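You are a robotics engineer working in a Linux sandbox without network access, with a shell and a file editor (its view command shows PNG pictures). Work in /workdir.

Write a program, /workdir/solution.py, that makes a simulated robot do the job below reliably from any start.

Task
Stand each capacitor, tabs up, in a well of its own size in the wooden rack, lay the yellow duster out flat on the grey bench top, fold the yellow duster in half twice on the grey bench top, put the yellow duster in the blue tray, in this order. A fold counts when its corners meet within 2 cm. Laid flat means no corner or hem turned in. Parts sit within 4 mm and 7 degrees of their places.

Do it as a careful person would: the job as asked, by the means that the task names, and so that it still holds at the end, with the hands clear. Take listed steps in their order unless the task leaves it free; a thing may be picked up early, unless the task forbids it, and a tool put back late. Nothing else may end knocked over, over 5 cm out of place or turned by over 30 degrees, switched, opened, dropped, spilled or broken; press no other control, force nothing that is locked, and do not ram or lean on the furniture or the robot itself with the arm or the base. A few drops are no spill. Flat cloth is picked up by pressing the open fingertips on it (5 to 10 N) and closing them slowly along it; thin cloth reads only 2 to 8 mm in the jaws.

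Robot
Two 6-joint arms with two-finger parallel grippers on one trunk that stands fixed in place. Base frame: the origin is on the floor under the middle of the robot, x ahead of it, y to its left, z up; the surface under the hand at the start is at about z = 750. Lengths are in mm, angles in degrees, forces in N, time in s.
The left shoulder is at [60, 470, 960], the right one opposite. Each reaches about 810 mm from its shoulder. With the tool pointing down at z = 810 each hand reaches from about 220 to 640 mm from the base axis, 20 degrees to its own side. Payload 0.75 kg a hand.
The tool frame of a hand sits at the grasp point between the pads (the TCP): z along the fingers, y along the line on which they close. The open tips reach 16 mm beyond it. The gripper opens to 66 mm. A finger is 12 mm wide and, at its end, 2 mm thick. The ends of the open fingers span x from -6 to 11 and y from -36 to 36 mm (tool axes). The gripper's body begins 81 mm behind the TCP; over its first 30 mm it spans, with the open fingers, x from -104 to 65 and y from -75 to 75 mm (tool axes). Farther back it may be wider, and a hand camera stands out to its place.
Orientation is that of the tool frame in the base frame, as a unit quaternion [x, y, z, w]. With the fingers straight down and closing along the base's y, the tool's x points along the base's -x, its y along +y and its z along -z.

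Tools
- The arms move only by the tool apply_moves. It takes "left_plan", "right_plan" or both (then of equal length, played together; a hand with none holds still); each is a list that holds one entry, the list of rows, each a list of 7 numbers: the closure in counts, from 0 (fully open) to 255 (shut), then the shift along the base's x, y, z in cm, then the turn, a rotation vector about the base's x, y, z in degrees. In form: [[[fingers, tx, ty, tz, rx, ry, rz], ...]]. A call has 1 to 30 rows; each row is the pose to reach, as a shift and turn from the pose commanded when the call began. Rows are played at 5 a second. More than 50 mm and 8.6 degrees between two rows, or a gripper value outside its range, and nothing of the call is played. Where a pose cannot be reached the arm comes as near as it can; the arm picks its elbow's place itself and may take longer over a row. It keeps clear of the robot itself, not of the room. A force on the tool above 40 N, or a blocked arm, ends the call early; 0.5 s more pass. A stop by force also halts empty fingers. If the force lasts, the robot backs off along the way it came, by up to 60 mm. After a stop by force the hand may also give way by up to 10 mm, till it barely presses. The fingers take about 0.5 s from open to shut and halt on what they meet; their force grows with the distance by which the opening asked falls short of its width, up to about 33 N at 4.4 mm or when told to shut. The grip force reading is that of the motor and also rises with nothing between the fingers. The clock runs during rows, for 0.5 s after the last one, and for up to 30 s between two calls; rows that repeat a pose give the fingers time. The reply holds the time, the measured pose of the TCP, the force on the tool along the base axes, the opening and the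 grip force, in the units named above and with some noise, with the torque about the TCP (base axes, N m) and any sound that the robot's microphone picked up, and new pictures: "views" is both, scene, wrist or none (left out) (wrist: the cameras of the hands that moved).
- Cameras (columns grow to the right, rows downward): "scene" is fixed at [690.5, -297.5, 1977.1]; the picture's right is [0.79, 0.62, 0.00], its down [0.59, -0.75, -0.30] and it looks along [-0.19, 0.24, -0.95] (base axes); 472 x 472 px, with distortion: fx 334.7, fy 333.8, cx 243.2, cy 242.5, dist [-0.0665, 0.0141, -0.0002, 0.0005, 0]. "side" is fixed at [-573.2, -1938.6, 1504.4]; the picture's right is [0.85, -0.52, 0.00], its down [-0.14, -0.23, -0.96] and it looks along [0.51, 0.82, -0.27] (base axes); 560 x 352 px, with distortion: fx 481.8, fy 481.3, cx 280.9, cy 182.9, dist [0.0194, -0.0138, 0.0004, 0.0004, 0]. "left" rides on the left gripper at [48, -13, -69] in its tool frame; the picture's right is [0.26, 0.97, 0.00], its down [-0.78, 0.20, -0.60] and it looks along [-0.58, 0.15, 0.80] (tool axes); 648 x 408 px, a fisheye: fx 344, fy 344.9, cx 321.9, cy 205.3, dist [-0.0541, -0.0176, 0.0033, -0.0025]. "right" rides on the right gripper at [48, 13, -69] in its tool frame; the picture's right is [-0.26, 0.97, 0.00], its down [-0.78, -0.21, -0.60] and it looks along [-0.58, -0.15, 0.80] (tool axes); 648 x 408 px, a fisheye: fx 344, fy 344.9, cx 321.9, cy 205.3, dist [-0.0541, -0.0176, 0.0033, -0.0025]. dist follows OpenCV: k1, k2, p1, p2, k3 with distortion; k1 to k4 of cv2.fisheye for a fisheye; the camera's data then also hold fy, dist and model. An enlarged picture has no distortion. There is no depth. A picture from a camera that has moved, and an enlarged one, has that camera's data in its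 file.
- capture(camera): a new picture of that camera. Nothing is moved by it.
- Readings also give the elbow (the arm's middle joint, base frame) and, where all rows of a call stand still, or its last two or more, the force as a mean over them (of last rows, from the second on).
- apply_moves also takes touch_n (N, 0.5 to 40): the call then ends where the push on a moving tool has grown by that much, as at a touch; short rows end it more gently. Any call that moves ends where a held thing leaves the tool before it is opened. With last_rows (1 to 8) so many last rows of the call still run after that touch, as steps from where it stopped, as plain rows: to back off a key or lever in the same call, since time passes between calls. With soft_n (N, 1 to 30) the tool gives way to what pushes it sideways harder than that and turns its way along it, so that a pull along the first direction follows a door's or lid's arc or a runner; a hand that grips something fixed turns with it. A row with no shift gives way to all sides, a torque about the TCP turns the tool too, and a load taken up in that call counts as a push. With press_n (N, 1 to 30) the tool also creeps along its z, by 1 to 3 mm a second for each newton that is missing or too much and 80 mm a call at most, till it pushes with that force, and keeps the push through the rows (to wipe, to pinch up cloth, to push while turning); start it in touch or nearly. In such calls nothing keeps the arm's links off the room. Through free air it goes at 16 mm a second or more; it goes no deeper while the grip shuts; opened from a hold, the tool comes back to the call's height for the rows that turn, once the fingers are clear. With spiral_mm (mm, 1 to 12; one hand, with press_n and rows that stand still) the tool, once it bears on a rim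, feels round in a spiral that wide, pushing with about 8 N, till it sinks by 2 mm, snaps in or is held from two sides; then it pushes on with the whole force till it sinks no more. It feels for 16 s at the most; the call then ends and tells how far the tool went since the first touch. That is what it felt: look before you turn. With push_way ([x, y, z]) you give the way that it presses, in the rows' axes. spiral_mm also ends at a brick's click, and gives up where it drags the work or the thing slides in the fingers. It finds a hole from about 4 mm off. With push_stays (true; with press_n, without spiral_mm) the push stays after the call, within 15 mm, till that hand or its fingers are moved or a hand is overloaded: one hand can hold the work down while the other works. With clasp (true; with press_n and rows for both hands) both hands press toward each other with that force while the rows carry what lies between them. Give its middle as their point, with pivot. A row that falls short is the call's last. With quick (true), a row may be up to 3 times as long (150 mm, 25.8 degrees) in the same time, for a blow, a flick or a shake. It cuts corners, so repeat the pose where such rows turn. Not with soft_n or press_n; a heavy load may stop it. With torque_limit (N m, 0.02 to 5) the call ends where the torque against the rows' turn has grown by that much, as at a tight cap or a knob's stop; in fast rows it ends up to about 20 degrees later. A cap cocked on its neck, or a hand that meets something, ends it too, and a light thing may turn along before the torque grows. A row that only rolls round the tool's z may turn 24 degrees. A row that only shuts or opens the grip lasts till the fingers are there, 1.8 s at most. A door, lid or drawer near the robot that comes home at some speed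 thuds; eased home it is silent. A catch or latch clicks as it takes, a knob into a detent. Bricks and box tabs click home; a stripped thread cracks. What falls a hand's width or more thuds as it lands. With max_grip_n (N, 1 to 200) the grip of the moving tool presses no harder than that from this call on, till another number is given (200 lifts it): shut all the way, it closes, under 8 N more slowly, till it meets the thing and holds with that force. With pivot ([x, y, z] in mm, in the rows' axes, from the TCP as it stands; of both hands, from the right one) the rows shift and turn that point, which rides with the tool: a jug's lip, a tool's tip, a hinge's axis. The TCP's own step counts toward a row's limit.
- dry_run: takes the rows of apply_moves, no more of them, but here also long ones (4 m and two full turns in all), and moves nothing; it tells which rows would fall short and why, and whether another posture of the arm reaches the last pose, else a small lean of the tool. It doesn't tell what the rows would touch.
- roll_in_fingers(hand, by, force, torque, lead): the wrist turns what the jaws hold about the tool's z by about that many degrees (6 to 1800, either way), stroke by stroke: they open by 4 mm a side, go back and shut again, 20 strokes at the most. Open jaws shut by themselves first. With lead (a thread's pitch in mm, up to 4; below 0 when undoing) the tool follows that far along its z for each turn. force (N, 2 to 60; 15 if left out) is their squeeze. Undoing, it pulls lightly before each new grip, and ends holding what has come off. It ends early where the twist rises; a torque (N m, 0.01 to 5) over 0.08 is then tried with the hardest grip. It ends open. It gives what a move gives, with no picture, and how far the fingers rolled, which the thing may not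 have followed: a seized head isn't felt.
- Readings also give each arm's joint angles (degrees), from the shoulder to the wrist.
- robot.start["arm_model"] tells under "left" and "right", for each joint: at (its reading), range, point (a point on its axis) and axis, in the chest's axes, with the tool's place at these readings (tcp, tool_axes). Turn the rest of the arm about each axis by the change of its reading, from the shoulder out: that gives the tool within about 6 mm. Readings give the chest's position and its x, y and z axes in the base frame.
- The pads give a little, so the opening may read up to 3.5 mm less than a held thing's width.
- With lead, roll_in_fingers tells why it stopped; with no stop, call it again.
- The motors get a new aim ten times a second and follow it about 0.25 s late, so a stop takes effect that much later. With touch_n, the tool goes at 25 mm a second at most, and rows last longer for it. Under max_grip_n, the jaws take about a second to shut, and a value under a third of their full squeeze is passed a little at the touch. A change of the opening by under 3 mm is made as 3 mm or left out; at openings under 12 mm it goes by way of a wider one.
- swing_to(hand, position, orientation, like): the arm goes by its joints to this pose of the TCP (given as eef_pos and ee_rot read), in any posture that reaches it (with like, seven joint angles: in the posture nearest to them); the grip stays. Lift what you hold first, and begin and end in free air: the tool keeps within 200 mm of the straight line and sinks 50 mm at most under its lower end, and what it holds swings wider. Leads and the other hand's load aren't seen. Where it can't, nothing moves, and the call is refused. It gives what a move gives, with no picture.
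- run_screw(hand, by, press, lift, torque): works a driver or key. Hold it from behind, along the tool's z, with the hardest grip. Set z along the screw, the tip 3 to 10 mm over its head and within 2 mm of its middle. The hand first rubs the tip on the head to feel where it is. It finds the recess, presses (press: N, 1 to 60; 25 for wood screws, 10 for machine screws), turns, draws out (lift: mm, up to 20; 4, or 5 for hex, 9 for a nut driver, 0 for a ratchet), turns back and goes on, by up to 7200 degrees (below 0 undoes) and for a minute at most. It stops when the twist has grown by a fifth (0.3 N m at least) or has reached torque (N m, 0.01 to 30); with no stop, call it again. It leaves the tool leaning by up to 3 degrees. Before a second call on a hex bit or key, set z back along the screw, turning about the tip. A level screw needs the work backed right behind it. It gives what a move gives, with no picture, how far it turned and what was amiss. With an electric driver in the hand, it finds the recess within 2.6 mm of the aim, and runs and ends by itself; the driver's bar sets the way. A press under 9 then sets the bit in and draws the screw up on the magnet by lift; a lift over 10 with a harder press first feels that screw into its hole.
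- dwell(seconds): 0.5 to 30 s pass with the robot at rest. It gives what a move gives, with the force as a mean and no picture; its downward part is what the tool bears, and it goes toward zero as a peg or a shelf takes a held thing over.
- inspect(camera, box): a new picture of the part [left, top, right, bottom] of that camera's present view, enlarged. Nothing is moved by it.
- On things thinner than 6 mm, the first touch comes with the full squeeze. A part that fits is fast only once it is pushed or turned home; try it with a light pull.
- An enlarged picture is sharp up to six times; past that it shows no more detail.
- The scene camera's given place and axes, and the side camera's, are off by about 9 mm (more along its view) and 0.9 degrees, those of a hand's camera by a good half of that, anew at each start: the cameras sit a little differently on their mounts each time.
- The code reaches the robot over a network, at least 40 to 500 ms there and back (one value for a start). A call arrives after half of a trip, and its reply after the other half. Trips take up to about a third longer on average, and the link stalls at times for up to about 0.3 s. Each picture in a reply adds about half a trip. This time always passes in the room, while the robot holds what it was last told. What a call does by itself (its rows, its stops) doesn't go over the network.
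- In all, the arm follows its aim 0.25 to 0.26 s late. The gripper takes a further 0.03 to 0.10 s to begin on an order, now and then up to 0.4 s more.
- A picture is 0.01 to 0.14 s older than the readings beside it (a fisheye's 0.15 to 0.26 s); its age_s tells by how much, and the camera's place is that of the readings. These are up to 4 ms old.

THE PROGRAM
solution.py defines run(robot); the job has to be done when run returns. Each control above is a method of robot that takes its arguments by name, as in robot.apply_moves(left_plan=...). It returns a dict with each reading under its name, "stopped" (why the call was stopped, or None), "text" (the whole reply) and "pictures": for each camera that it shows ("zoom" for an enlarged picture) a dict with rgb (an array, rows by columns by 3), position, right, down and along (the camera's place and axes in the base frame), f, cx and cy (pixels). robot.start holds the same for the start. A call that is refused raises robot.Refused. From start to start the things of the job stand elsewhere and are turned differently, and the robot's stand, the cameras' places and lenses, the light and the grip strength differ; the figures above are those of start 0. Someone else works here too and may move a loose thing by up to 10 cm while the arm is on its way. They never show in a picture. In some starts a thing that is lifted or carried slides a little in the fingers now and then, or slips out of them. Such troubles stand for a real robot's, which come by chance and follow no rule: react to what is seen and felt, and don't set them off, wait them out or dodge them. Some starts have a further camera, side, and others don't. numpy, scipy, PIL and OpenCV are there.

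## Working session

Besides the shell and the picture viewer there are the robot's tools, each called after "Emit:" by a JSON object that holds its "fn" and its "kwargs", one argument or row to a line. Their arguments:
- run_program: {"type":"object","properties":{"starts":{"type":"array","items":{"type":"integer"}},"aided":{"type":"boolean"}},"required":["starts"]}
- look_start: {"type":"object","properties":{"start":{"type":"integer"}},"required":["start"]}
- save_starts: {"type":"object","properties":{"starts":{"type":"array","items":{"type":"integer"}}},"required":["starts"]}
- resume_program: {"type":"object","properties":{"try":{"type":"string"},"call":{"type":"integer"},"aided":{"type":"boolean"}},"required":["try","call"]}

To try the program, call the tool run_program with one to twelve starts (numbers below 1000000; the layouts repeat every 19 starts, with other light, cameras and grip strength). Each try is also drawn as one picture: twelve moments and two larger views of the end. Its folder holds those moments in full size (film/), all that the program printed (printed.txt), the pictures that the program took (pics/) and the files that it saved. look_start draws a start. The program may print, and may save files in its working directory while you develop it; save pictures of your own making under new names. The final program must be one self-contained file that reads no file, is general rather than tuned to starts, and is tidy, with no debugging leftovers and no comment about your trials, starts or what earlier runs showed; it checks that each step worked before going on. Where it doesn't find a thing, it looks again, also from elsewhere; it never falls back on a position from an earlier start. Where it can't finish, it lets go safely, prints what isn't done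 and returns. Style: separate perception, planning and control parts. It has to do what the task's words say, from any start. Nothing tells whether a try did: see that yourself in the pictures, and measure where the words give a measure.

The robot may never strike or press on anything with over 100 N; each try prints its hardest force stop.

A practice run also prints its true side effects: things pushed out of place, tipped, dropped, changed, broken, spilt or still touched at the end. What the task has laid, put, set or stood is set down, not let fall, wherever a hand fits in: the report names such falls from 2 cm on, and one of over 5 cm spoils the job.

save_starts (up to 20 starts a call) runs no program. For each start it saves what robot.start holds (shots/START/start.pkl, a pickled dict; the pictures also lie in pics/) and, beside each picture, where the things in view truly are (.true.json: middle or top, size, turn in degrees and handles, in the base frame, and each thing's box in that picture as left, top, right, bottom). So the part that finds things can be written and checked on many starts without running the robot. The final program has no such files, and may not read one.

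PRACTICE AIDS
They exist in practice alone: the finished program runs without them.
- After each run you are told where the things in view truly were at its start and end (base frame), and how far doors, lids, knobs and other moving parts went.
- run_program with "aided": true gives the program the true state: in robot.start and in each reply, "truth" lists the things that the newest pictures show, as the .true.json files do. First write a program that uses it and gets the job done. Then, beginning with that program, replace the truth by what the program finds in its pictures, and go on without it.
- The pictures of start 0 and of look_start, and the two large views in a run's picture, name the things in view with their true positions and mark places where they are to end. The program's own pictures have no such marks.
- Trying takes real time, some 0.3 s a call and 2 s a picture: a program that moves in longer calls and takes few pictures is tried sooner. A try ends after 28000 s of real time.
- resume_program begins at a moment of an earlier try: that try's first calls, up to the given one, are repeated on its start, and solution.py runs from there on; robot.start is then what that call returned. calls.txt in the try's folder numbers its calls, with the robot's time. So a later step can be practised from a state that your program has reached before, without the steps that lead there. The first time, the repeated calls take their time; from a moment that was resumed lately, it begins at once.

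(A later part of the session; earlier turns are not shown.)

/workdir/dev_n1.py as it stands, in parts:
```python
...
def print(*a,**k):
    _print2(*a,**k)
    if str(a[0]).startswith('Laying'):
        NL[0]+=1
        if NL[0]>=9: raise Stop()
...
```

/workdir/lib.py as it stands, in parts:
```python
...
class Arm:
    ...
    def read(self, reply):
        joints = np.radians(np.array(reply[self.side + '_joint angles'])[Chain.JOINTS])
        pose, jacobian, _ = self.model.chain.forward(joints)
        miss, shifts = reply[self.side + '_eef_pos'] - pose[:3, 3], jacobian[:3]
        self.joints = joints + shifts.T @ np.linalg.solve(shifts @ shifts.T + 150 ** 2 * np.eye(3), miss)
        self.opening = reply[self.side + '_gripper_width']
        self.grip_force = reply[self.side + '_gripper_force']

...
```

View /workdir/v/a.png

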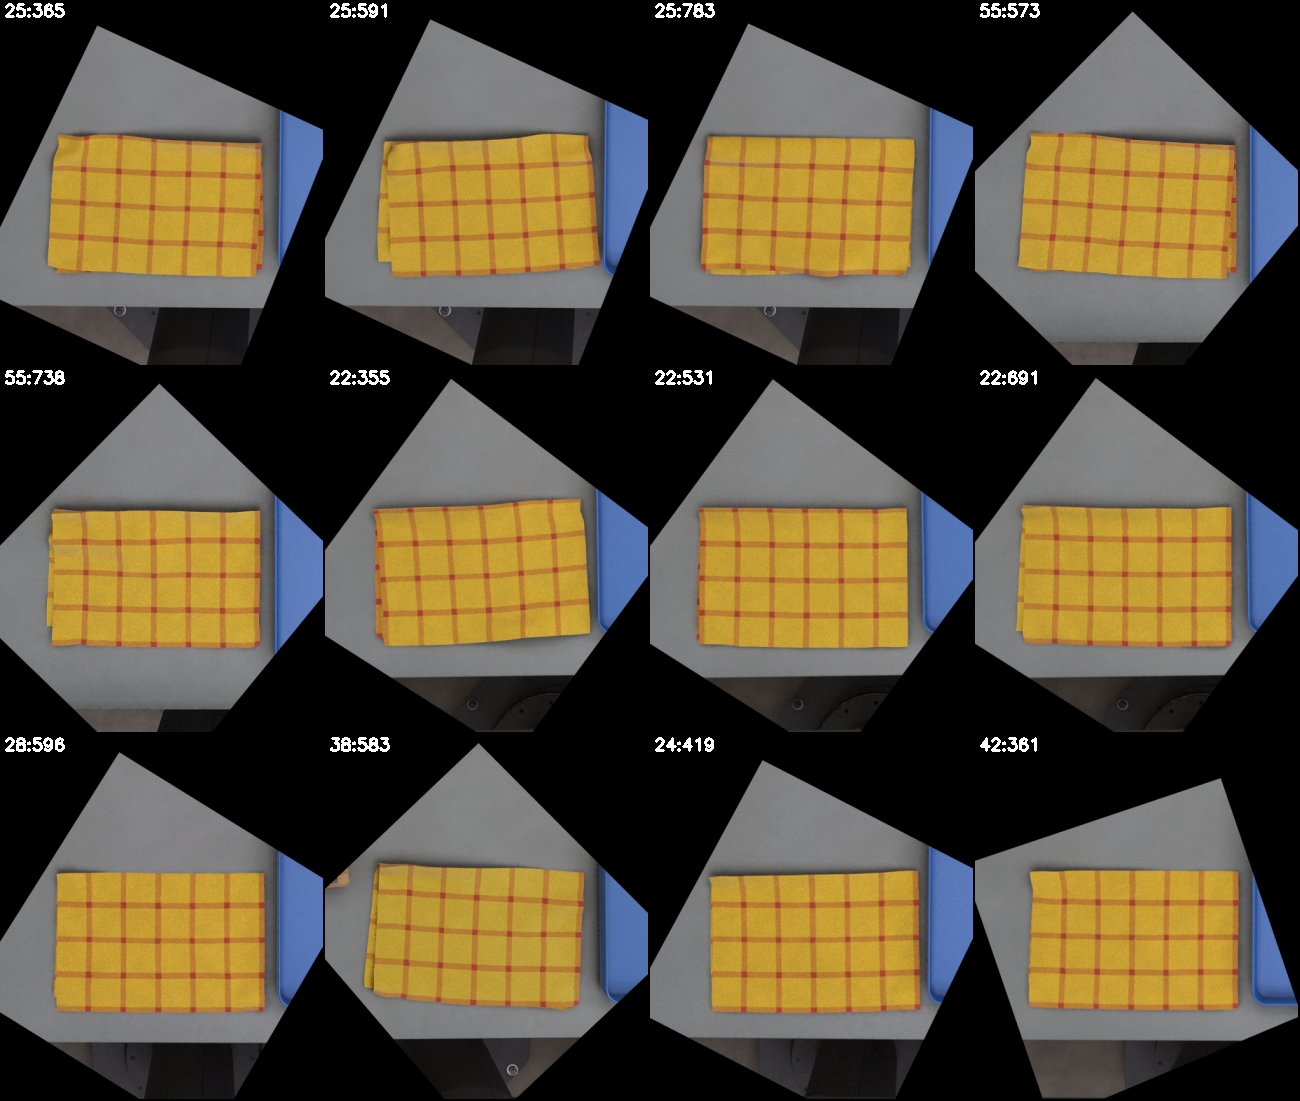

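```bash
cd /workdir; cat > an105.py <<'E'
import re,glob,numpy as np,sys
np.set_printoptions(precision=1,suppress=True)
num=lambda s:np.array([float(x) for x in re.findall(r'-?\d+\.?\d*',s)])
for f in sorted(glob.glob('runs/12[0-9]_start*/log.txt')):
    Ls=open(f).read().split('\n')
    for i,l in enumerate(Ls):
        if 'first_fold_touches' not in l or 'TROUBLE' in l: continue
        prev=next(x for x in Ls[i::-1] if 'look_at_duster' in x); T=num(prev.split('truth')[1].split('spread')[0]).reshape(4,3)
        pl=[num(x)[:2] for x in re.findall(r"'(?:left|right) (.*?)'",l)]
        nx=Ls[i+1:i+30]
        try:
            dr=[num(x.split('cost')[0])[:2] if 'None' not in x else np.array([np.nan]*2) for x in nx if 'drift' in x][:2]
            g=num(next(x for x in nx if 'gathered' in x)).reshape(2,4)
            H=[num(x.split('spread')[0]) for x in nx if '# fold_away' in x][:2]
            H=[h[-12:].reshape(3,4).T for h in H]
        except StopIteration: continue
        if len(H)<2: continue
        out=[]
        for k,sg in enumerate((1,-1)):
            idx=np.argsort(-sg*T[:,1])[:2]; n,fa=idx[np.argsort(T[idx,0])]
            mid=(T[n]+T[fa])/2; u=(T[fa]-T[n]); u[2]=0; u/=np.linalg.norm(u)
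            p=pl[k]; e=(p-mid[:2])@u[:2]; ge=(g[k,:2]-p-dr[k])@u[:2]
            out.append('%s plan%+3.0f drift%+3.0f slid%+3.0f in%+3.0f z n%3.0f f%3.0f dx%+3.0f dy%+3.0f'%('LR'[k],e,dr[k]@u[:2],ge,-sg*(g[k,1]-p[1]-dr[k][1]),H[0][n,2]-750,H[0][fa,2]-750,*(H[1][fa]-H[1][n])[:2]))
        print(f.split('/')[1][:11].ljust(11),re.search(r'call (\d+)',l).group(1),' | '.join(out))
E
python3 an105.py
```

```text
121_start20 484 L plan -1 drift +1 slid +3 in -4 z n 16 f 15 dx +9 dy +4 | R plan -1 drift -1 slid +0 in +7 z n 17 f 22 dx +2 dy +6
121_start23 409 L plan -0 drift +1 slid +2 in +8 z n 39 f 20 dx+17 dy-13 | R plan +1 drift +0 slid +6 in+10 z n 21 f 18 dx +2 dy-12
121_start27 394 L plan -2 drift +0 slid +2 in +6 z n 38 f 20 dx -7 dy-11 | R plan -2 drift -1 slid +2 in +5 z n 18 f 18 dx +7 dy -7
121_start29 313 L plan -3 drift +1 slid +2 in +4 z n 22 f 18 dx +3 dy +1 | R plan -1 drift +0 slid +7 in +9 z n 22 f 20 dx +3 dy +4
121_start30 296 L plan +0 drift +1 slid +0 in +5 z n 23 f 17 dx +8 dy +9 | R plan -1 drift -1 slid +3 in +7 z n 32 f 21 dx -5 dy +9
121_start31 397 L plan -2 drift +2 slid+10 in +8 z n 18 f 16 dx +3 dy +7 | R plan +1 drift +0 slid +1 in +7 z n 20 f 20 dx +0 dy +5
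121_start32 500 L plan -2 drift +1 slid +6 in +5 z n 17 f 17 dx +5 dy -4 | R plan -1 drift -0 slid +3 in +8 z n 19 f 20 dx +5 dy +3
121_start35 405 L plan -0 drift +2 slid +3 in +6 z n 18 f 20 dx +8 dy +3 | R plan +0 drift +0 slid +2 in +9 z n 36 f 22 dx -5 dy +5
122_start22 337 L plan -2 drift +1 slid +2 in +5 z n 21 f 22 dx+11 dy+10 | R plan +3 drift +0 slid +4 in +7 z n 36 f 28 dx +3 dy+17
122_start22 510 L plan -1 drift +1 slid +0 in +5 z n 19 f 19 dx +7 dy +4 | R plan -1 drift +0 slid +6 in +7 z n 18 f 18 dx +5 dy +5
122_start22 673 L plan -0 drift +0 slid +2 in +7 z n 21 f 37 dx+16 dy+11 | R plan -1 drift +0 slid +3 in +8 z n 15 f 14 dx +0 dy+12
122_start24 401 L plan -1 drift +0 slid +1 in +5 z n 16 f 17 dx +4 dy -1 | R plan +2 drift +0 slid +2 in +7 z n 17 f 17 dx +3 dy +2
122_start25 347 L plan -2 drift +1 slid +2 in +7 z n 35 f 22 dx -9 dy-11 | R plan -0 drift -0 slid +5 in +7 z n 20 f 19 dx+12 dy -9
122_start25 573 L plan -2 drift +1 slid +3 in +6 z n 18 f 40 dx+22 dy+17 | R plan +2 drift +1 slid +5 in+10 z n 37 f 25 dx -5 dy+23
122_start25 765 L plan -0 drift +1 slid +3 in +8 z n 42 f 28 dx-13 dy -2 | R plan -2 drift +0 slid +5 in +7 z n 17 f 13 dx+24 dy -9
122_start28 578 L plan -1 drift +0 slid +1 in +4 z n 19 f 18 dx+35 dy +3 | R plan -2 drift +0 slid +3 in +6 z n 19 f 17 dx+32 dy +1
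122_start33 363 L plan -2 drift +1 slid +3 in +6 z n 22 f 18 dx +3 dy -1 | R plan -1 drift +1 slid +1 in +4 z n 16 f 17 dx +6 dy +2
122_start38 565 L plan -4 drift +0 slid +1 in +5 z n 36 f 36 dx +8 dy+12 | R plan -3 drift -1 slid +1 in +5 z n 18 f 17 dx -8 dy+15
122_start42 340 L plan -3 drift +1 slid +3 in +5 z n 18 f 16 dx +6 dy +0 | R plan -3 drift +0 slid +7 in +7 z n 19 f 19 dx -3 dy +3
122_start49 314 L plan -0 drift +1 slid +2 in +4 z n 17 f 16 dx -2 dy -1 | R plan -0 drift +0 slid +5 in +6 z n 20 f 22 dx +5 dy +5
122_start53 396 L plan +1 drift +2 slid +2 in +7 z n 17 f 17 dx +2 dy -4 | R plan +0 drift +0 slid +1 in +6 z n 15 f 14 dx +1 dy -1
122_start55 555 L plan -3 drift +1 slid +3 in +6 z n 35 f 18 dx-10 dy-15 | R plan +1 drift +0 slid +2 in +8 z n 20 f 18 dx+10 dy-13
122_start55 717 L plan -2 drift +1 slid +4 in +7 z n 19 f 34 dx+24 dy+10 | R plan +0 drift +0 slid +2 in +5 z n 20 f 19 dx +2 dy+12
```

```bash
cd /workdir; ls; wc -l src/*.py; cat src/m_folding.py
```

```text
an1.py
an10.py
an100.py
an101.py
an102.py
an103.py
an104.py
an105.py
an11.py
an12.py
an13.py
an14.py
an15.py
an16.py
an17.py
an18.py
an19.py
an2.py
an20.py
an21.py
an22.py
an23.py
an24.py
an25.py
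an26.py
an27.py
an28.py
an29.py
an3.py
an30.py
an31.py
an32.py
an33.py
an34.py
an35.py
an36.py
an37.py
an38.py
an39.py
an4.py
an40.py
an41.py
an42.py
an43.py
an44.py
an45.py
an46.py
an5.py
an6.py
an60.py
an62.py
an7.py
an70.py
an71.py
an72.py
an73.py
an74.py
an75.py
an76.py
an77.py
an8.py
an80.py
an9.py
an90.py
an91.py
an92.py
an93.py
an94.py
an95.py
an96.py
an97.py
an98.py
an99.py
build.py
cal.pkl
cal_0.pkl
cal_12.pkl
dev_c1.py
dev_caps.py
dev_common.py
dev_ctl.py
dev_d1.py
dev_k0.py
dev_k1.py
dev_k10.py
dev_k11.py
dev_k12.py
dev_k13.py
dev_k14.py
dev_k15.py
dev_k16.py
dev_k17.py
dev_k18.py
dev_k19.py
dev_k2.py
dev_k20.py
dev_k21.py
dev_k22.py
dev_k23.py
dev_k3.py
dev_k4.py
dev_k5.py
dev_k6.py
dev_k7.py
dev_k8.py
dev_k9.py
dev_m0.py
dev_m1.py
dev_m10.py
dev_m2.py
dev_m3.py
dev_m4.py
dev_m5.py
dev_m6.py
dev_m7.py
dev_m8.py
dev_m9.py
dev_n1.py
dev_p1.py
dev_p2.py
dev_q0.py
dev_q1.py
dev_q2.py
dev_q3.py
dev_q4.py
dev_q5.py
dev_r1.py
dev_survey.py
dg.py
dg2.py
e1.py
ed.py
fpm.py
geo.py
lg.sh
lib.py
mont.py
off.py
p1.py
pics
rooms.pkl
runs
sheet.py
shots
solution.py
src
src_batchA
start0
ticket
undef.py
v
    62 src/a_head.py
   291 src/b_geometry.py
   310 src/c_perception.py
   262 src/d_capacitors.py
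   258 src/e_duster.py
    92 src/f_calibration.py
   372 src/g_planning.py
   422 src/gb_duster_plans.py
   287 src/h_control.py
   119 src/j_survey.py
   220 src/k_racking.py
   376 src/l_spreading.py
   132 src/m_folding.py
    28 src/z_run.py
  3231 total


# ======================================================================================================
# The job: folding the duster, and putting it away
# ======================================================================================================

FOLDED_Z = CLOTH_Z + 7.0
TWO_LAYERS = 2.85                            # the fingers stay at least this far apart on a ridge that holds both layers
RIDGE_SLACK = 25.0                           # the width that a ridge takes up: enough for steep flanks, too little to topple


def aim_as_planned(rig, room, plan, lies_right):
    """Sees that the duster lies right and takes the hands over their places, anew if it is moved meanwhile."""
    for _ in range(4):
        footprint = look_afresh(rig, room)
        if not lies_right(footprint):
            raise Trouble('its outline is not as it should be')
        touches = plan(room, rig.arms, footprint)
        if aim(rig, touches, footprint):
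            return touches, footprint
    raise Trouble('the hands do not see the duster where it should be')


def aim_inside_edge(rig, room, touch, inward, depth):
    """The touch, moved to this depth inside the edge that the hand's camera sees below it."""
    return moved_to(room, touch, edge_near(rig.look(touch.arm), touch.point, inward) + depth * inward)


def fold_away(rig, room):
    """Lifts the duster by the middles of its long edges, and lays the halves down together, away from the robot."""
    touches, _ = aim_as_planned(rig, room, first_fold_touches, lies_flat)
    rise, lay = first_fold_routes(room, touches)
    pinch_up(rig, touches, 9)
    carry_duster(rig, rise, 110)
    carry_duster(rig, lay, 110)
    release(rig, *rig.arms)


def raise_ridge(rig, room):
    """Pushes a ridge up along the second fold's line, in short strokes so that the lower layer follows; gives the footprint."""
    touches, footprint = aim_as_planned(rig, room, second_fold_touches, lies_halved)
    width, wanted = footprint.near_width(), RIDGE_SLACK
    for _ in range(4):
        press_on(rig, touches, (8, 6))
        closing = min(wanted + 1, 23) * np.array([0.2, 0.4, 0.6, 0.8, 1, 1, 1])
        slide_along(rig, touches, [1] * len(closing), (8, 6), [touch.opening for touch in touches] - closing[:, None])
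        lift_off(rig, *rig.arms)
        footprint = look_afresh(rig, room)
        wanted = RIDGE_SLACK - width + footprint.near_width()
        if wanted < 5:
            return footprint
        touches = second_fold_touches(room, rig.arms, footprint)
        aim(rig, touches, footprint)
    raise Trouble('its lower layer does not rise')


def grip_ridge(rig, room, footprint):
    """Shuts the fingers on both ends of the ridge, where its flanks are steepest; gives the grips, or None if they miss a layer."""
    crease, edge = ridge_touches(room, rig.arms, footprint)
    hover(rig, [crease, edge])
    touches = crease, aim_inside_edge(rig, room, edge, edge.way, 10.0)
    rig.move({touch.arm: [touch.pose(30), touch.pose(11.5)] for touch in touches}, speed=60)
    rig.grip({edge.arm: 0.0}, 8)             # this end comes first, as a grip at the crease may draw it away
    if edge.arm.opening < TWO_LAYERS:
        return release(rig, *rig.arms)
    rig.grip({crease.arm: 0.0}, 8)
    return touches


def flatten_ridge(rig, room):
    for _ in range(3):
        footprint = look_afresh(rig, room)
        if footprint.near_width() > DUSTER_SIZE[1] - 3:
            return
        drag(rig, stretching_touches(room, rig.arms, footprint))


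def fold_rightward(rig, room):
    """Lifts the halved duster by the line that halves it again, lays it down toward the tray, and draws its layers straight.

    Fingers that shut on two flat layers may take up only the upper one, so they shut on a ridge that runs through both.
    """
    for _ in range(4):
        touches = grip_ridge(rig, room, raise_ridge(rig, room))
        if touches is not None:
            rise, lay = second_fold_routes(room, touches)
            carry_duster(rig, {touch.arm: [touch.pose(25)] for touch in touches}, 30)
            carry_duster(rig, rise, 110)
            carry_duster(rig, lay, 100)
            return release(rig, *rig.arms)
        flatten_ridge(rig, room)
    raise Trouble('the fingers miss its lower layer')


def draw_into_tray(rig, room):
    """Draws the folded duster into the tray; if it slips from the fingers on the way, it is gripped again."""
    arm, footprint = rig.right, look_afresh(rig, room, FOLDED_Z)
    if not lies_quartered(footprint):
        raise Trouble('its outline is not as it should be')
    for _ in range(4):
        try:
            touch = crease_touch(room, arm, footprint)
            hover(rig, [touch])
            touch = aim_inside_edge(rig, room, touch, touch.left, touch.opening / 2 - 4)
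            route = tray_route(room, touch)
            pinch_up(rig, [touch], 4)
            carry_duster(rig, {arm: route}, 110)
            release(rig, arm)
        except Trouble as trouble:
            if holds_cloth(arm):
                raise
            print(f'Gripping the folded duster again: {trouble}.')
            release(rig, arm)
        footprint = look_afresh(rig, room, FOLDED_Z + TRAY_FLOOR_Z - BENCH_Z)
        if not lies_quartered(footprint):
            raise Trouble('it has come unfolded')
        if room.in_tray(footprint.points, margin=4).all():
            return
    raise Trouble('it does not come to lie in the tray')


def fold_and_stow(rig, room):
    """Lays the duster out, folds it twice and puts it in the tray; if it comes out wrong, all that is done anew."""
    for _ in range(6):
        lay_out_flat(rig, room)
        try:
            fold_away(rig, room)
            fold_rightward(rig, room)
            return draw_into_tray(rig, room)
        except Trouble as trouble:
            print(f'Laying the duster out anew: {trouble}.')
    raise Trouble('the duster does not fold neatly')
```

```bash
cd /workdir; cat src/l_spreading.py
```

```text
# ======================================================================================================
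# The job: looking at the duster, and what the fingers do on it
# ======================================================================================================

def look_at_duster(rig, room, level=CLOTH_Z, view=None):
    """The duster's footprint from the scene camera; the hands' cameras fill in what their arms hide."""
    def masked(view, hidden):
        return view, hidden | view.covered_by(np.vstack([rack_points(room.rack, 2), at_height(rack_points(room.rack, 2), BENCH_Z)]))

    view = view or rig.overview()
    whole = Footprint([masked(view, hidden_by_arms(rig, view))], Grid(at_level(room.bench, level), BENCH_SIZE + (60, 0), 3.0))
    if not whole.cloth.any():
        raise Trouble('the duster is not in sight')
    low, high = whole.points.min(0) - 45, whole.points.max(0) + 45
    grid = Grid(make_pose((low + high) / 2), high - low, 1.0)
    view = rig.overview(np.vstack(whole.outlines)[:, None] + circle(25, 8)[0])
    pictures = [masked(view, hidden_by_arms(rig, view))]
    footprint = Footprint(pictures, grid)
    if len(footprint.unseen_border()) > 20:
        footprint = Footprint(pictures + [masked(*hand_view(rig, arm)) for arm in rig.arms], grid)
    return footprint


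def holds_cloth(arm):
    return arm.closure == closure_for(0) and arm.opening > 0.9


def check_holds(*arms):
    if not all(holds_cloth(arm) for arm in arms):
        raise Trouble('the duster is not in the fingers')


def carry_duster(rig, routes, speed=150.0):
    rig.move(routes, speed=speed, spin=40.0, free=False)
    check_holds(*routes)


def high_pose(arm, pose, height=TRAVEL_Z):
    """The pose above this one from which an empty hand passes over everything."""
    tip = carry(pose, TIP)
    if tip[2] >= height and ease_of(arm.model, pose) > 3:
        return pose
    high = within_reach(arm.model, at_height(tip, max(height, tip[2])), pose[:3, :3])
    return pose if high is None else high


def go_empty(rig, goals):
    """Takes empty hands to these poses, over the things on the bench."""
    rig.move({arm: [high_pose(arm, arm.pose), *joint_route(arm, high_pose(arm, arm.pose), high_pose(arm, pose)), pose]
              for arm, pose in goals.items()}, speed=220.0, spin=55.0)


def stand_back(rig, *arms):
    for arm in arms or rig.arms:
        arm.closure = min(arm.closure, closure_for(30))
    go_empty(rig, {arm: arm.rest for arm in arms or rig.arms})


def look_afresh(rig, room, level=CLOTH_Z):
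    """Takes the hands out of the way, follows the tray and the rack if these have been moved, and finds the duster."""
    stand_back(rig)
    view = rig.overview()
    follow_furniture(rig, room, view)
    return look_at_duster(rig, room, level, view)


def hover(rig, touches):
    for touch in touches:
        touch.arm.closure = closure_for(touch.opening)
    go_empty(rig, {touch.arm: touch.hover() for touch in touches})


def aim(rig, touches, footprint, window=80):
    """Takes the hands over their places, and corrects these by their own cameras; tells if the duster is still there."""
    hover(rig, touches)
    drifts = [footprint.drift(*hand_view(rig, touch.arm), touch.point, window) for touch in touches]
    seen = [drift for drift in drifts if drift is not None]
    for touch, drift in zip(touches, drifts if seen else ()):
        touch.shift(seen[0] if drift is None else drift)
    return bool(seen)


def press_on(rig, touches, force):
    rig.move({touch.arm: [touch.pose(15), touch.pose(4)] for touch in touches}, speed=80, free=False)
    rig.press({touch.arm: [touch.pose()] * 3 for touch in touches}, force)


def slide_along(rig, touches, shares, force, openings=None):
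    return rig.press({touch.arm: [touch.pose(0, share) for share in shares] for touch in touches}, force, openings)


def gather(rig, touches, force):
    """Closes the pressed fingertips slowly along the duster, and eases the push so that they shut on the pleats."""
    rows = np.outer(np.linspace(1, 0, 9)[1:], [touch.opening for touch in touches])
    for _ in range(4):                       # a call ends early when the cloth gives way between the fingers
        rows = rows[min(len(rows) - 1, np.sum(rows.max(1) > max(touch.arm.opening for touch in touches) - 2)):]
        if not slide_along(rig, touches, ramp(-rows[:, 0], -touches[0].opening, -18), force, rows)['stopped']:
            break
    for lighter in (2, -1):
        slide_along(rig, touches, [1] * 3, lighter)


def pinch_up(rig, touches, force):
    """Gathers a pleat in each hand, and lifts the pleats a little."""
    press_on(rig, touches, force)
    gather(rig, touches, force)
    carry_duster(rig, {touch.arm: [touch.pose(12, 1)] for touch in touches}, speed=30)


def pinchers(rig, touches, force):
    """Tries to pinch up pleats; gives the hands that have got one, and opens the others."""
    with suppress(Trouble):
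        pinch_up(rig, touches, force)
    for touch in touches:
        if not holds_cloth(touch.arm):
            release(rig, touch.arm)
    return [touch.arm for touch in touches if holds_cloth(touch.arm)]


def lift_off(rig, *arms):
    routes = {arm: [high_pose(arm, shifted(arm.pose, 22 * (UP - arm.pose[:3, 2])), 0.0)] for arm in arms}
    for _ in range(3):
        with suppress(Slip):                 # the cloth is meant to stay behind
            return rig.move(routes, speed=100, free=False)


def open_pleats(rig, touches):
    """Sets the pleats down, and opens the pressed fingers to draw them flat."""
    press_on(rig, touches, 4)
    opening = touches[0].opening
    slide_along(rig, touches, np.r_[np.linspace(0, 1, 7)[1:], 1, 1], 4, np.r_[np.linspace(8, opening, 6)[1:], [opening] * 3])
    rig.press({touch.arm: [touch.arm.pose] * 2 for touch in touches}, 0)
    lift_off(rig, *(touch.arm for touch in touches))


def drag(rig, touches):
    """Slides the duster along under the pressed fingertips."""
    hover(rig, touches)
    press_on(rig, touches, 2)
    rows = int(max(np.linalg.norm(touch.slide) for touch in touches) / 9) + 2
    slide_along(rig, touches, np.r_[np.linspace(0, 1, rows)[1:], 1, 1], 2)
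    lift_off(rig, *(touch.arm for touch in touches))


def release(rig, *arms):
    rig.grip({arm: 30.0 for arm in arms})
    lift_off(rig, *arms)


# ======================================================================================================
# The job: laying the duster out flat
# ======================================================================================================

def hang_up(rig, room, arm, yaw):
    """Lifts the duster by one hand till it hangs free, while the other one makes ready below."""
    other, pose = rig.other(arm), hanging_pose(room, arm, yaw)
    other.closure = 0.0
    start = high_pose(arm, arm.pose, 900.0)
    carry_duster(rig, {arm: [start, *joint_route(arm, start, pose)]}, speed=180)
    go_empty(rig, {other: side_views(room, other, arm.tip - 430 * UP)[0]})


def look_at_hang(rig, room, holder):
    """The free hand looks at the hanging duster from several sides; gives its silhouettes and its lowest tip."""
    arm, tip = rig.other(holder), holder.tip - 430 * UP
    for _ in range(2):
        silhouettes, poses = [], side_views(room, arm, tip)
        for pose in min((poses, poses[::-1]), key=lambda order: separation(order[0], arm.pose)[1]):
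            rig.go(arm, pose, speed=200, spin=45)
            silhouettes.append(Silhouette(*hand_view(rig, arm), holder.tip))
        tip, former = lowest_tip(silhouettes, holder.tip), tip
        if tip[2] < former[2] + 60:
            break
    return silhouettes, tip


def take_lowest_corner(rig, room, holder, hanging_yaws):
    """The free hand grips the corner that hangs lowest; if that hangs broadside on, or is missed, the duster is turned."""
    arm = rig.other(holder)
    for turns, hanging_yaw in enumerate(hanging_yaws):
        if turns:
            carry_duster(rig, {holder: joint_route(holder, holder.pose, hanging_pose(room, holder, hanging_yaw))})
        grip = lowest_grip(room, arm, *look_at_hang(rig, room, holder))
        if grip is None:
            continue
        width, point, yaw = grip
        if turns == 0 and width > 28 and yaw < 75:
            continue
        rig.go(arm, level_hand(arm, point, 100, yaw), speed=200, spin=45)
        rig.go(arm, level_hand(arm, point, -5, yaw), speed=90)
        rig.grip({arm: 0.0})
        if arm.opening > 1.15:               # on less, the fingers have just the tip and will lose it
            return
        arm.closure = 0.0
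        rig.go(arm, level_hand(arm, point, 130, yaw))
    raise Trouble('the fingers miss the lowest corner')


def hold_level(rig, room, holder, x, z, yaws, lean):
    """Brings the two hands, one above the other, to the same height, with the duster just slack between them."""
    arms, middle = rig.arms, lane(room)[1] + 20
    span = 0.93 * np.linalg.norm(holder.tip - rig.other(holder).tip)
    height = (z + (rig.left.tip[2] + rig.right.tip[2]) / 2) / 2 + 20
    half_way = {arm: np.r_[x - 40, middle + arm.sign * 0.35 * span, height + (0.33 if arm is holder else -0.33) * span,
                           -75 * arm.sign, 0.4 * lean + 51] for arm in arms}
    stops = [[np.r_[arm.tip, degrees_of(arm.pose[:3, 2]), 85] for arm in arms], [half_way[arm] for arm in arms],
             [np.r_[x, middle + arm.sign * span / 2, z, yaw, lean] for arm, yaw in zip(arms, yaws)]]
    carry_duster(rig, pair_routes(room, arms, stops))
    return span


def hold_by_diagonal(rig, room, holder, hanging_yaws):
    """Passes the duster from hand to hand till they hold opposite corners; gives the upper hand, and how often it was passed."""
    for passes in range(5):
        hang_up(rig, room, holder, hanging_yaws[0])
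        take_lowest_corner(rig, room, holder, hanging_yaws)
        if np.linalg.norm(rig.left.tip - rig.right.tip) > 0.78 * np.hypot(*DUSTER_SIZE):
            return holder, passes
        hold_level(rig, room, holder, lane(room)[0] + 140, SWINGING_Z, (-55, 55), 80)
        rig.grip({holder: FULL_OPENING})
        rig.go(holder, shifted(holder.pose, (0, 120 * holder.sign, 30)))
        holder = rig.other(holder)
    raise Trouble('the duster does not hang out')


def lay_from_diagonal(rig, room, holder, keeper):
    """Lays the duster down as two triangles whose tips trail."""
    near, middle = lane(room)
    yaws = [(ANCHOR_YAW if arm is keeper else -55) * arm.sign for arm in rig.arms]
    span = hold_level(rig, room, holder, near + 220, 1060.0, yaws, 35)
    right = middle - (235 if keeper is rig.left else 205)
    path = ((220, 1060, 35), (345, 1015, 40), (320, 955, 32), (200, 880, 20), (100, 815, 10), (30, 775, 5))
    carry_duster(rig, pair_routes(room, rig.arms, [
        [(near + x, right + span, z, yaws[0], lean), (near + x, right, max(z, OVER_TRAY_Z), yaws[1], lean)] for x, z, lean in path]))


def release_beside_tray(rig, room, arm):
    """Lets a corner go, but not over the tray, on which it might catch; a hand that holds on near by goes along."""
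    aside = lane(room)[1] - 95 - arm.tip[1]
    if holds_cloth(arm) and aside > 0:
        movers = [each for each in filter(holds_cloth, rig.arms) if flat_distance(each.tip, arm.tip) < 330]
        carry_duster(rig, {each: [shifted(each.pose, (20, aside, 50 * (len(movers) - 1)))] for each in movers})
    release(rig, arm)


def pinch_apex(rig, room, keeper):
    """One hand goes over to a triangle's tip while the other one keeps the duster from sliding off the bench; gives the first, or None."""
    for last_try in (False, True):
        footprint = look_at_duster(rig, room)
        touch = apex_touch(room, rig.arms, footprint, filter(holds_cloth, rig.arms), keeper)
        if touch is None:
            break
        anchor = rig.other(touch.arm)
        if holds_cloth(touch.arm):
            release_beside_tray(rig, room, touch.arm)
            if anchor is not keeper:
                carry_duster(rig, {anchor: single_route(room, anchor, [np.r_[anchor.tip, ANCHOR_YAW * anchor.sign, 5]])})
        if (aim(rig, [touch], footprint) or last_try) and pinchers(rig, [touch], 7):
            return touch.arm
        stand_back(rig, touch.arm)
    return None


def raise_edge(rig, room):
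    """Lifts the duster by the short edge between the hands till it hangs free."""
    (near, middle), (left, right) = lane(room), rig.arms
    centre, yaw = (left.tip + right.tip) / 2, degrees_of(left.tip - right.tip) - 90
    start = [np.r_[arm.tip + 30 * UP, degrees_of(arm.pose[:3, 1]) - 90, 25] for arm in rig.arms]
    stops = [start, abreast(*centre[:2], 880, 35, 0.7 * yaw), abreast(near + 140, middle, 1060, 55, 0.1 * yaw),
             abreast(near + 12, middle, 1150, 70)]
    carry_duster(rig, pair_routes(room, rig.arms, stops))


def lay_away(rig, room):
    """Lays the hanging duster out away from the robot, after a stroke over the bench that unrolls its free corners.

    The hem comes down as near to the robot as can be, if possible before the bench, so that it is dragged to its place.
    """
    near, middle = lane(room)

    def along(*path):
        return pair_routes(room, rig.arms, [abreast(x, middle, z, lean) for x, z, lean in path])

    start = STAND_FRONT + 26
    hang, dip = (start, 1150, 68), np.clip(room.front - start, 0, 35)
    carry_duster(rig, along((near + 12, 1150, 70), (near + 30, 1110, 70), (near + 110, 1050, 70), (near + 330, 1030, 70),
                            (near + 300, 1100, 72), (near + 240, 1150, 72), hang), 200)
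    touches = far_edge_touches(room, rig.arms)
    end = touches[0].point[0]
    carry_duster(rig, along(hang, (start, 1149 - dip, 68), (start + 10, 1118 - dip, 68), (start + 40, 1080 - dip, 68),
                            (end - 170, 945, 60), (end - 45, 810, 42), (end - 10, 775, 38)), 130)
    open_pleats(rig, touches)
    footprint = look_afresh(rig, room)
    for _ in range(3):
        drag(rig, smoothing_touches(room, rig.arms, footprint))
        footprint = look_afresh(rig, room)
        if overhang(room, footprint) < 2:
            break
    return footprint


def take_by_short_edge(rig, room, holder, neat):
    """Gets from a grip anywhere on the duster to a pleat in each hand, at the two ends of a short edge.

    Only a `neat` pleat, one that was pinched on a flat corner, lets that corner lie flat again, so it takes two such;
    the hand that has the first one is the keeper.
    """
    idle_lays = 0
    for lays in range(5):
        stand_back(rig, rig.other(holder))
        holder, passes = hold_by_diagonal(rig, room, holder, np.roll(HANGING_YAWS, min(0, 1 - lays)))
        keeper = holder if neat and passes == 0 else None
        lay_from_diagonal(rig, room, holder, keeper)
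        pincher = pinch_apex(rig, room, keeper)
        if pincher is not None and rig.other(pincher) is keeper:
            return
        idle_lays = 0 if pincher else idle_lays + 1
        holder = pincher or max(rig.arms, key=lambda arm: (holds_cloth(arm), arm is keeper))
        neat = holder in (pincher, keeper)
        release_beside_tray(rig, room, rig.other(holder))
        if idle_lays == 2:
            break
    raise Trouble('the duster does not open out')


def take_up(rig, room, footprint, corners):
    """Gets a short edge into the hands, beginning with these touches on flat corners if there are any."""
    if corners and not aim(rig, corners, footprint):
        raise Trouble('it is not where it was')
    touches = corners or [first_touch(room, rig.arms, footprint)]
    if not corners:
        hover(rig, touches)
    holders = pinchers(rig, touches, 7 if corners else 10)
    if not holders:
        raise Trouble('the fingers miss it')
    if room.in_tray(footprint.points).mean() > 0.5:
        carry_duster(rig, {arm: [high_pose(arm, arm.pose, 1150.0)] for arm in holders})
    if len(holders) == 1:
        take_by_short_edge(rig, room, holders[0], neat=bool(corners))


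def put_down(rig, room):
    """Lets the duster down on the bench anyhow, if a hand holds it."""
    holder = max(filter(holds_cloth, rig.arms), key=lambda arm: arm.tip[2], default=None)
    if holder is not None:
        other, (near, middle), sign = rig.other(holder), lane(room), holder.sign
        rig.grip({other: FULL_OPENING})
        stand_back(rig, other)
        route = single_route(room, holder, [(near + 240, middle - 70 * sign, 1220, -50 * sign, 60),
                                            (near + 45, middle + 100 * sign, 775, -50 * sign, 10)])
        start = high_pose(holder, holder.pose, 900.0)
        rig.move({holder: [start, *joint_route(holder, start, route[0]), *route]}, free=False)
        release(rig, holder)


def lay_out_flat(rig, room):
    """Lays the duster out till it lies flat; if only its near end is amiss, it is taken up again by its far corners."""
    footprint, relays = None, 0
    for _ in range(14):
        try:
            if footprint is None:
                put_down(rig, room)
                footprint = look_afresh(rig, room)
            if lies_flat(footprint):
                return
            corners = far_corner_touches(room, rig.arms, footprint)[:2 if relays < 2 else 1]
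            relays = relays + 1 if len(corners) == 2 else 0
            take_up(rig, room, footprint, corners)
            raise_edge(rig, room)
            footprint = lay_away(rig, room)
        except Trouble as trouble:
            print(f'Taking the duster up anew: {trouble}.')
            footprint = None
    raise Trouble('the duster does not lie flat')
```

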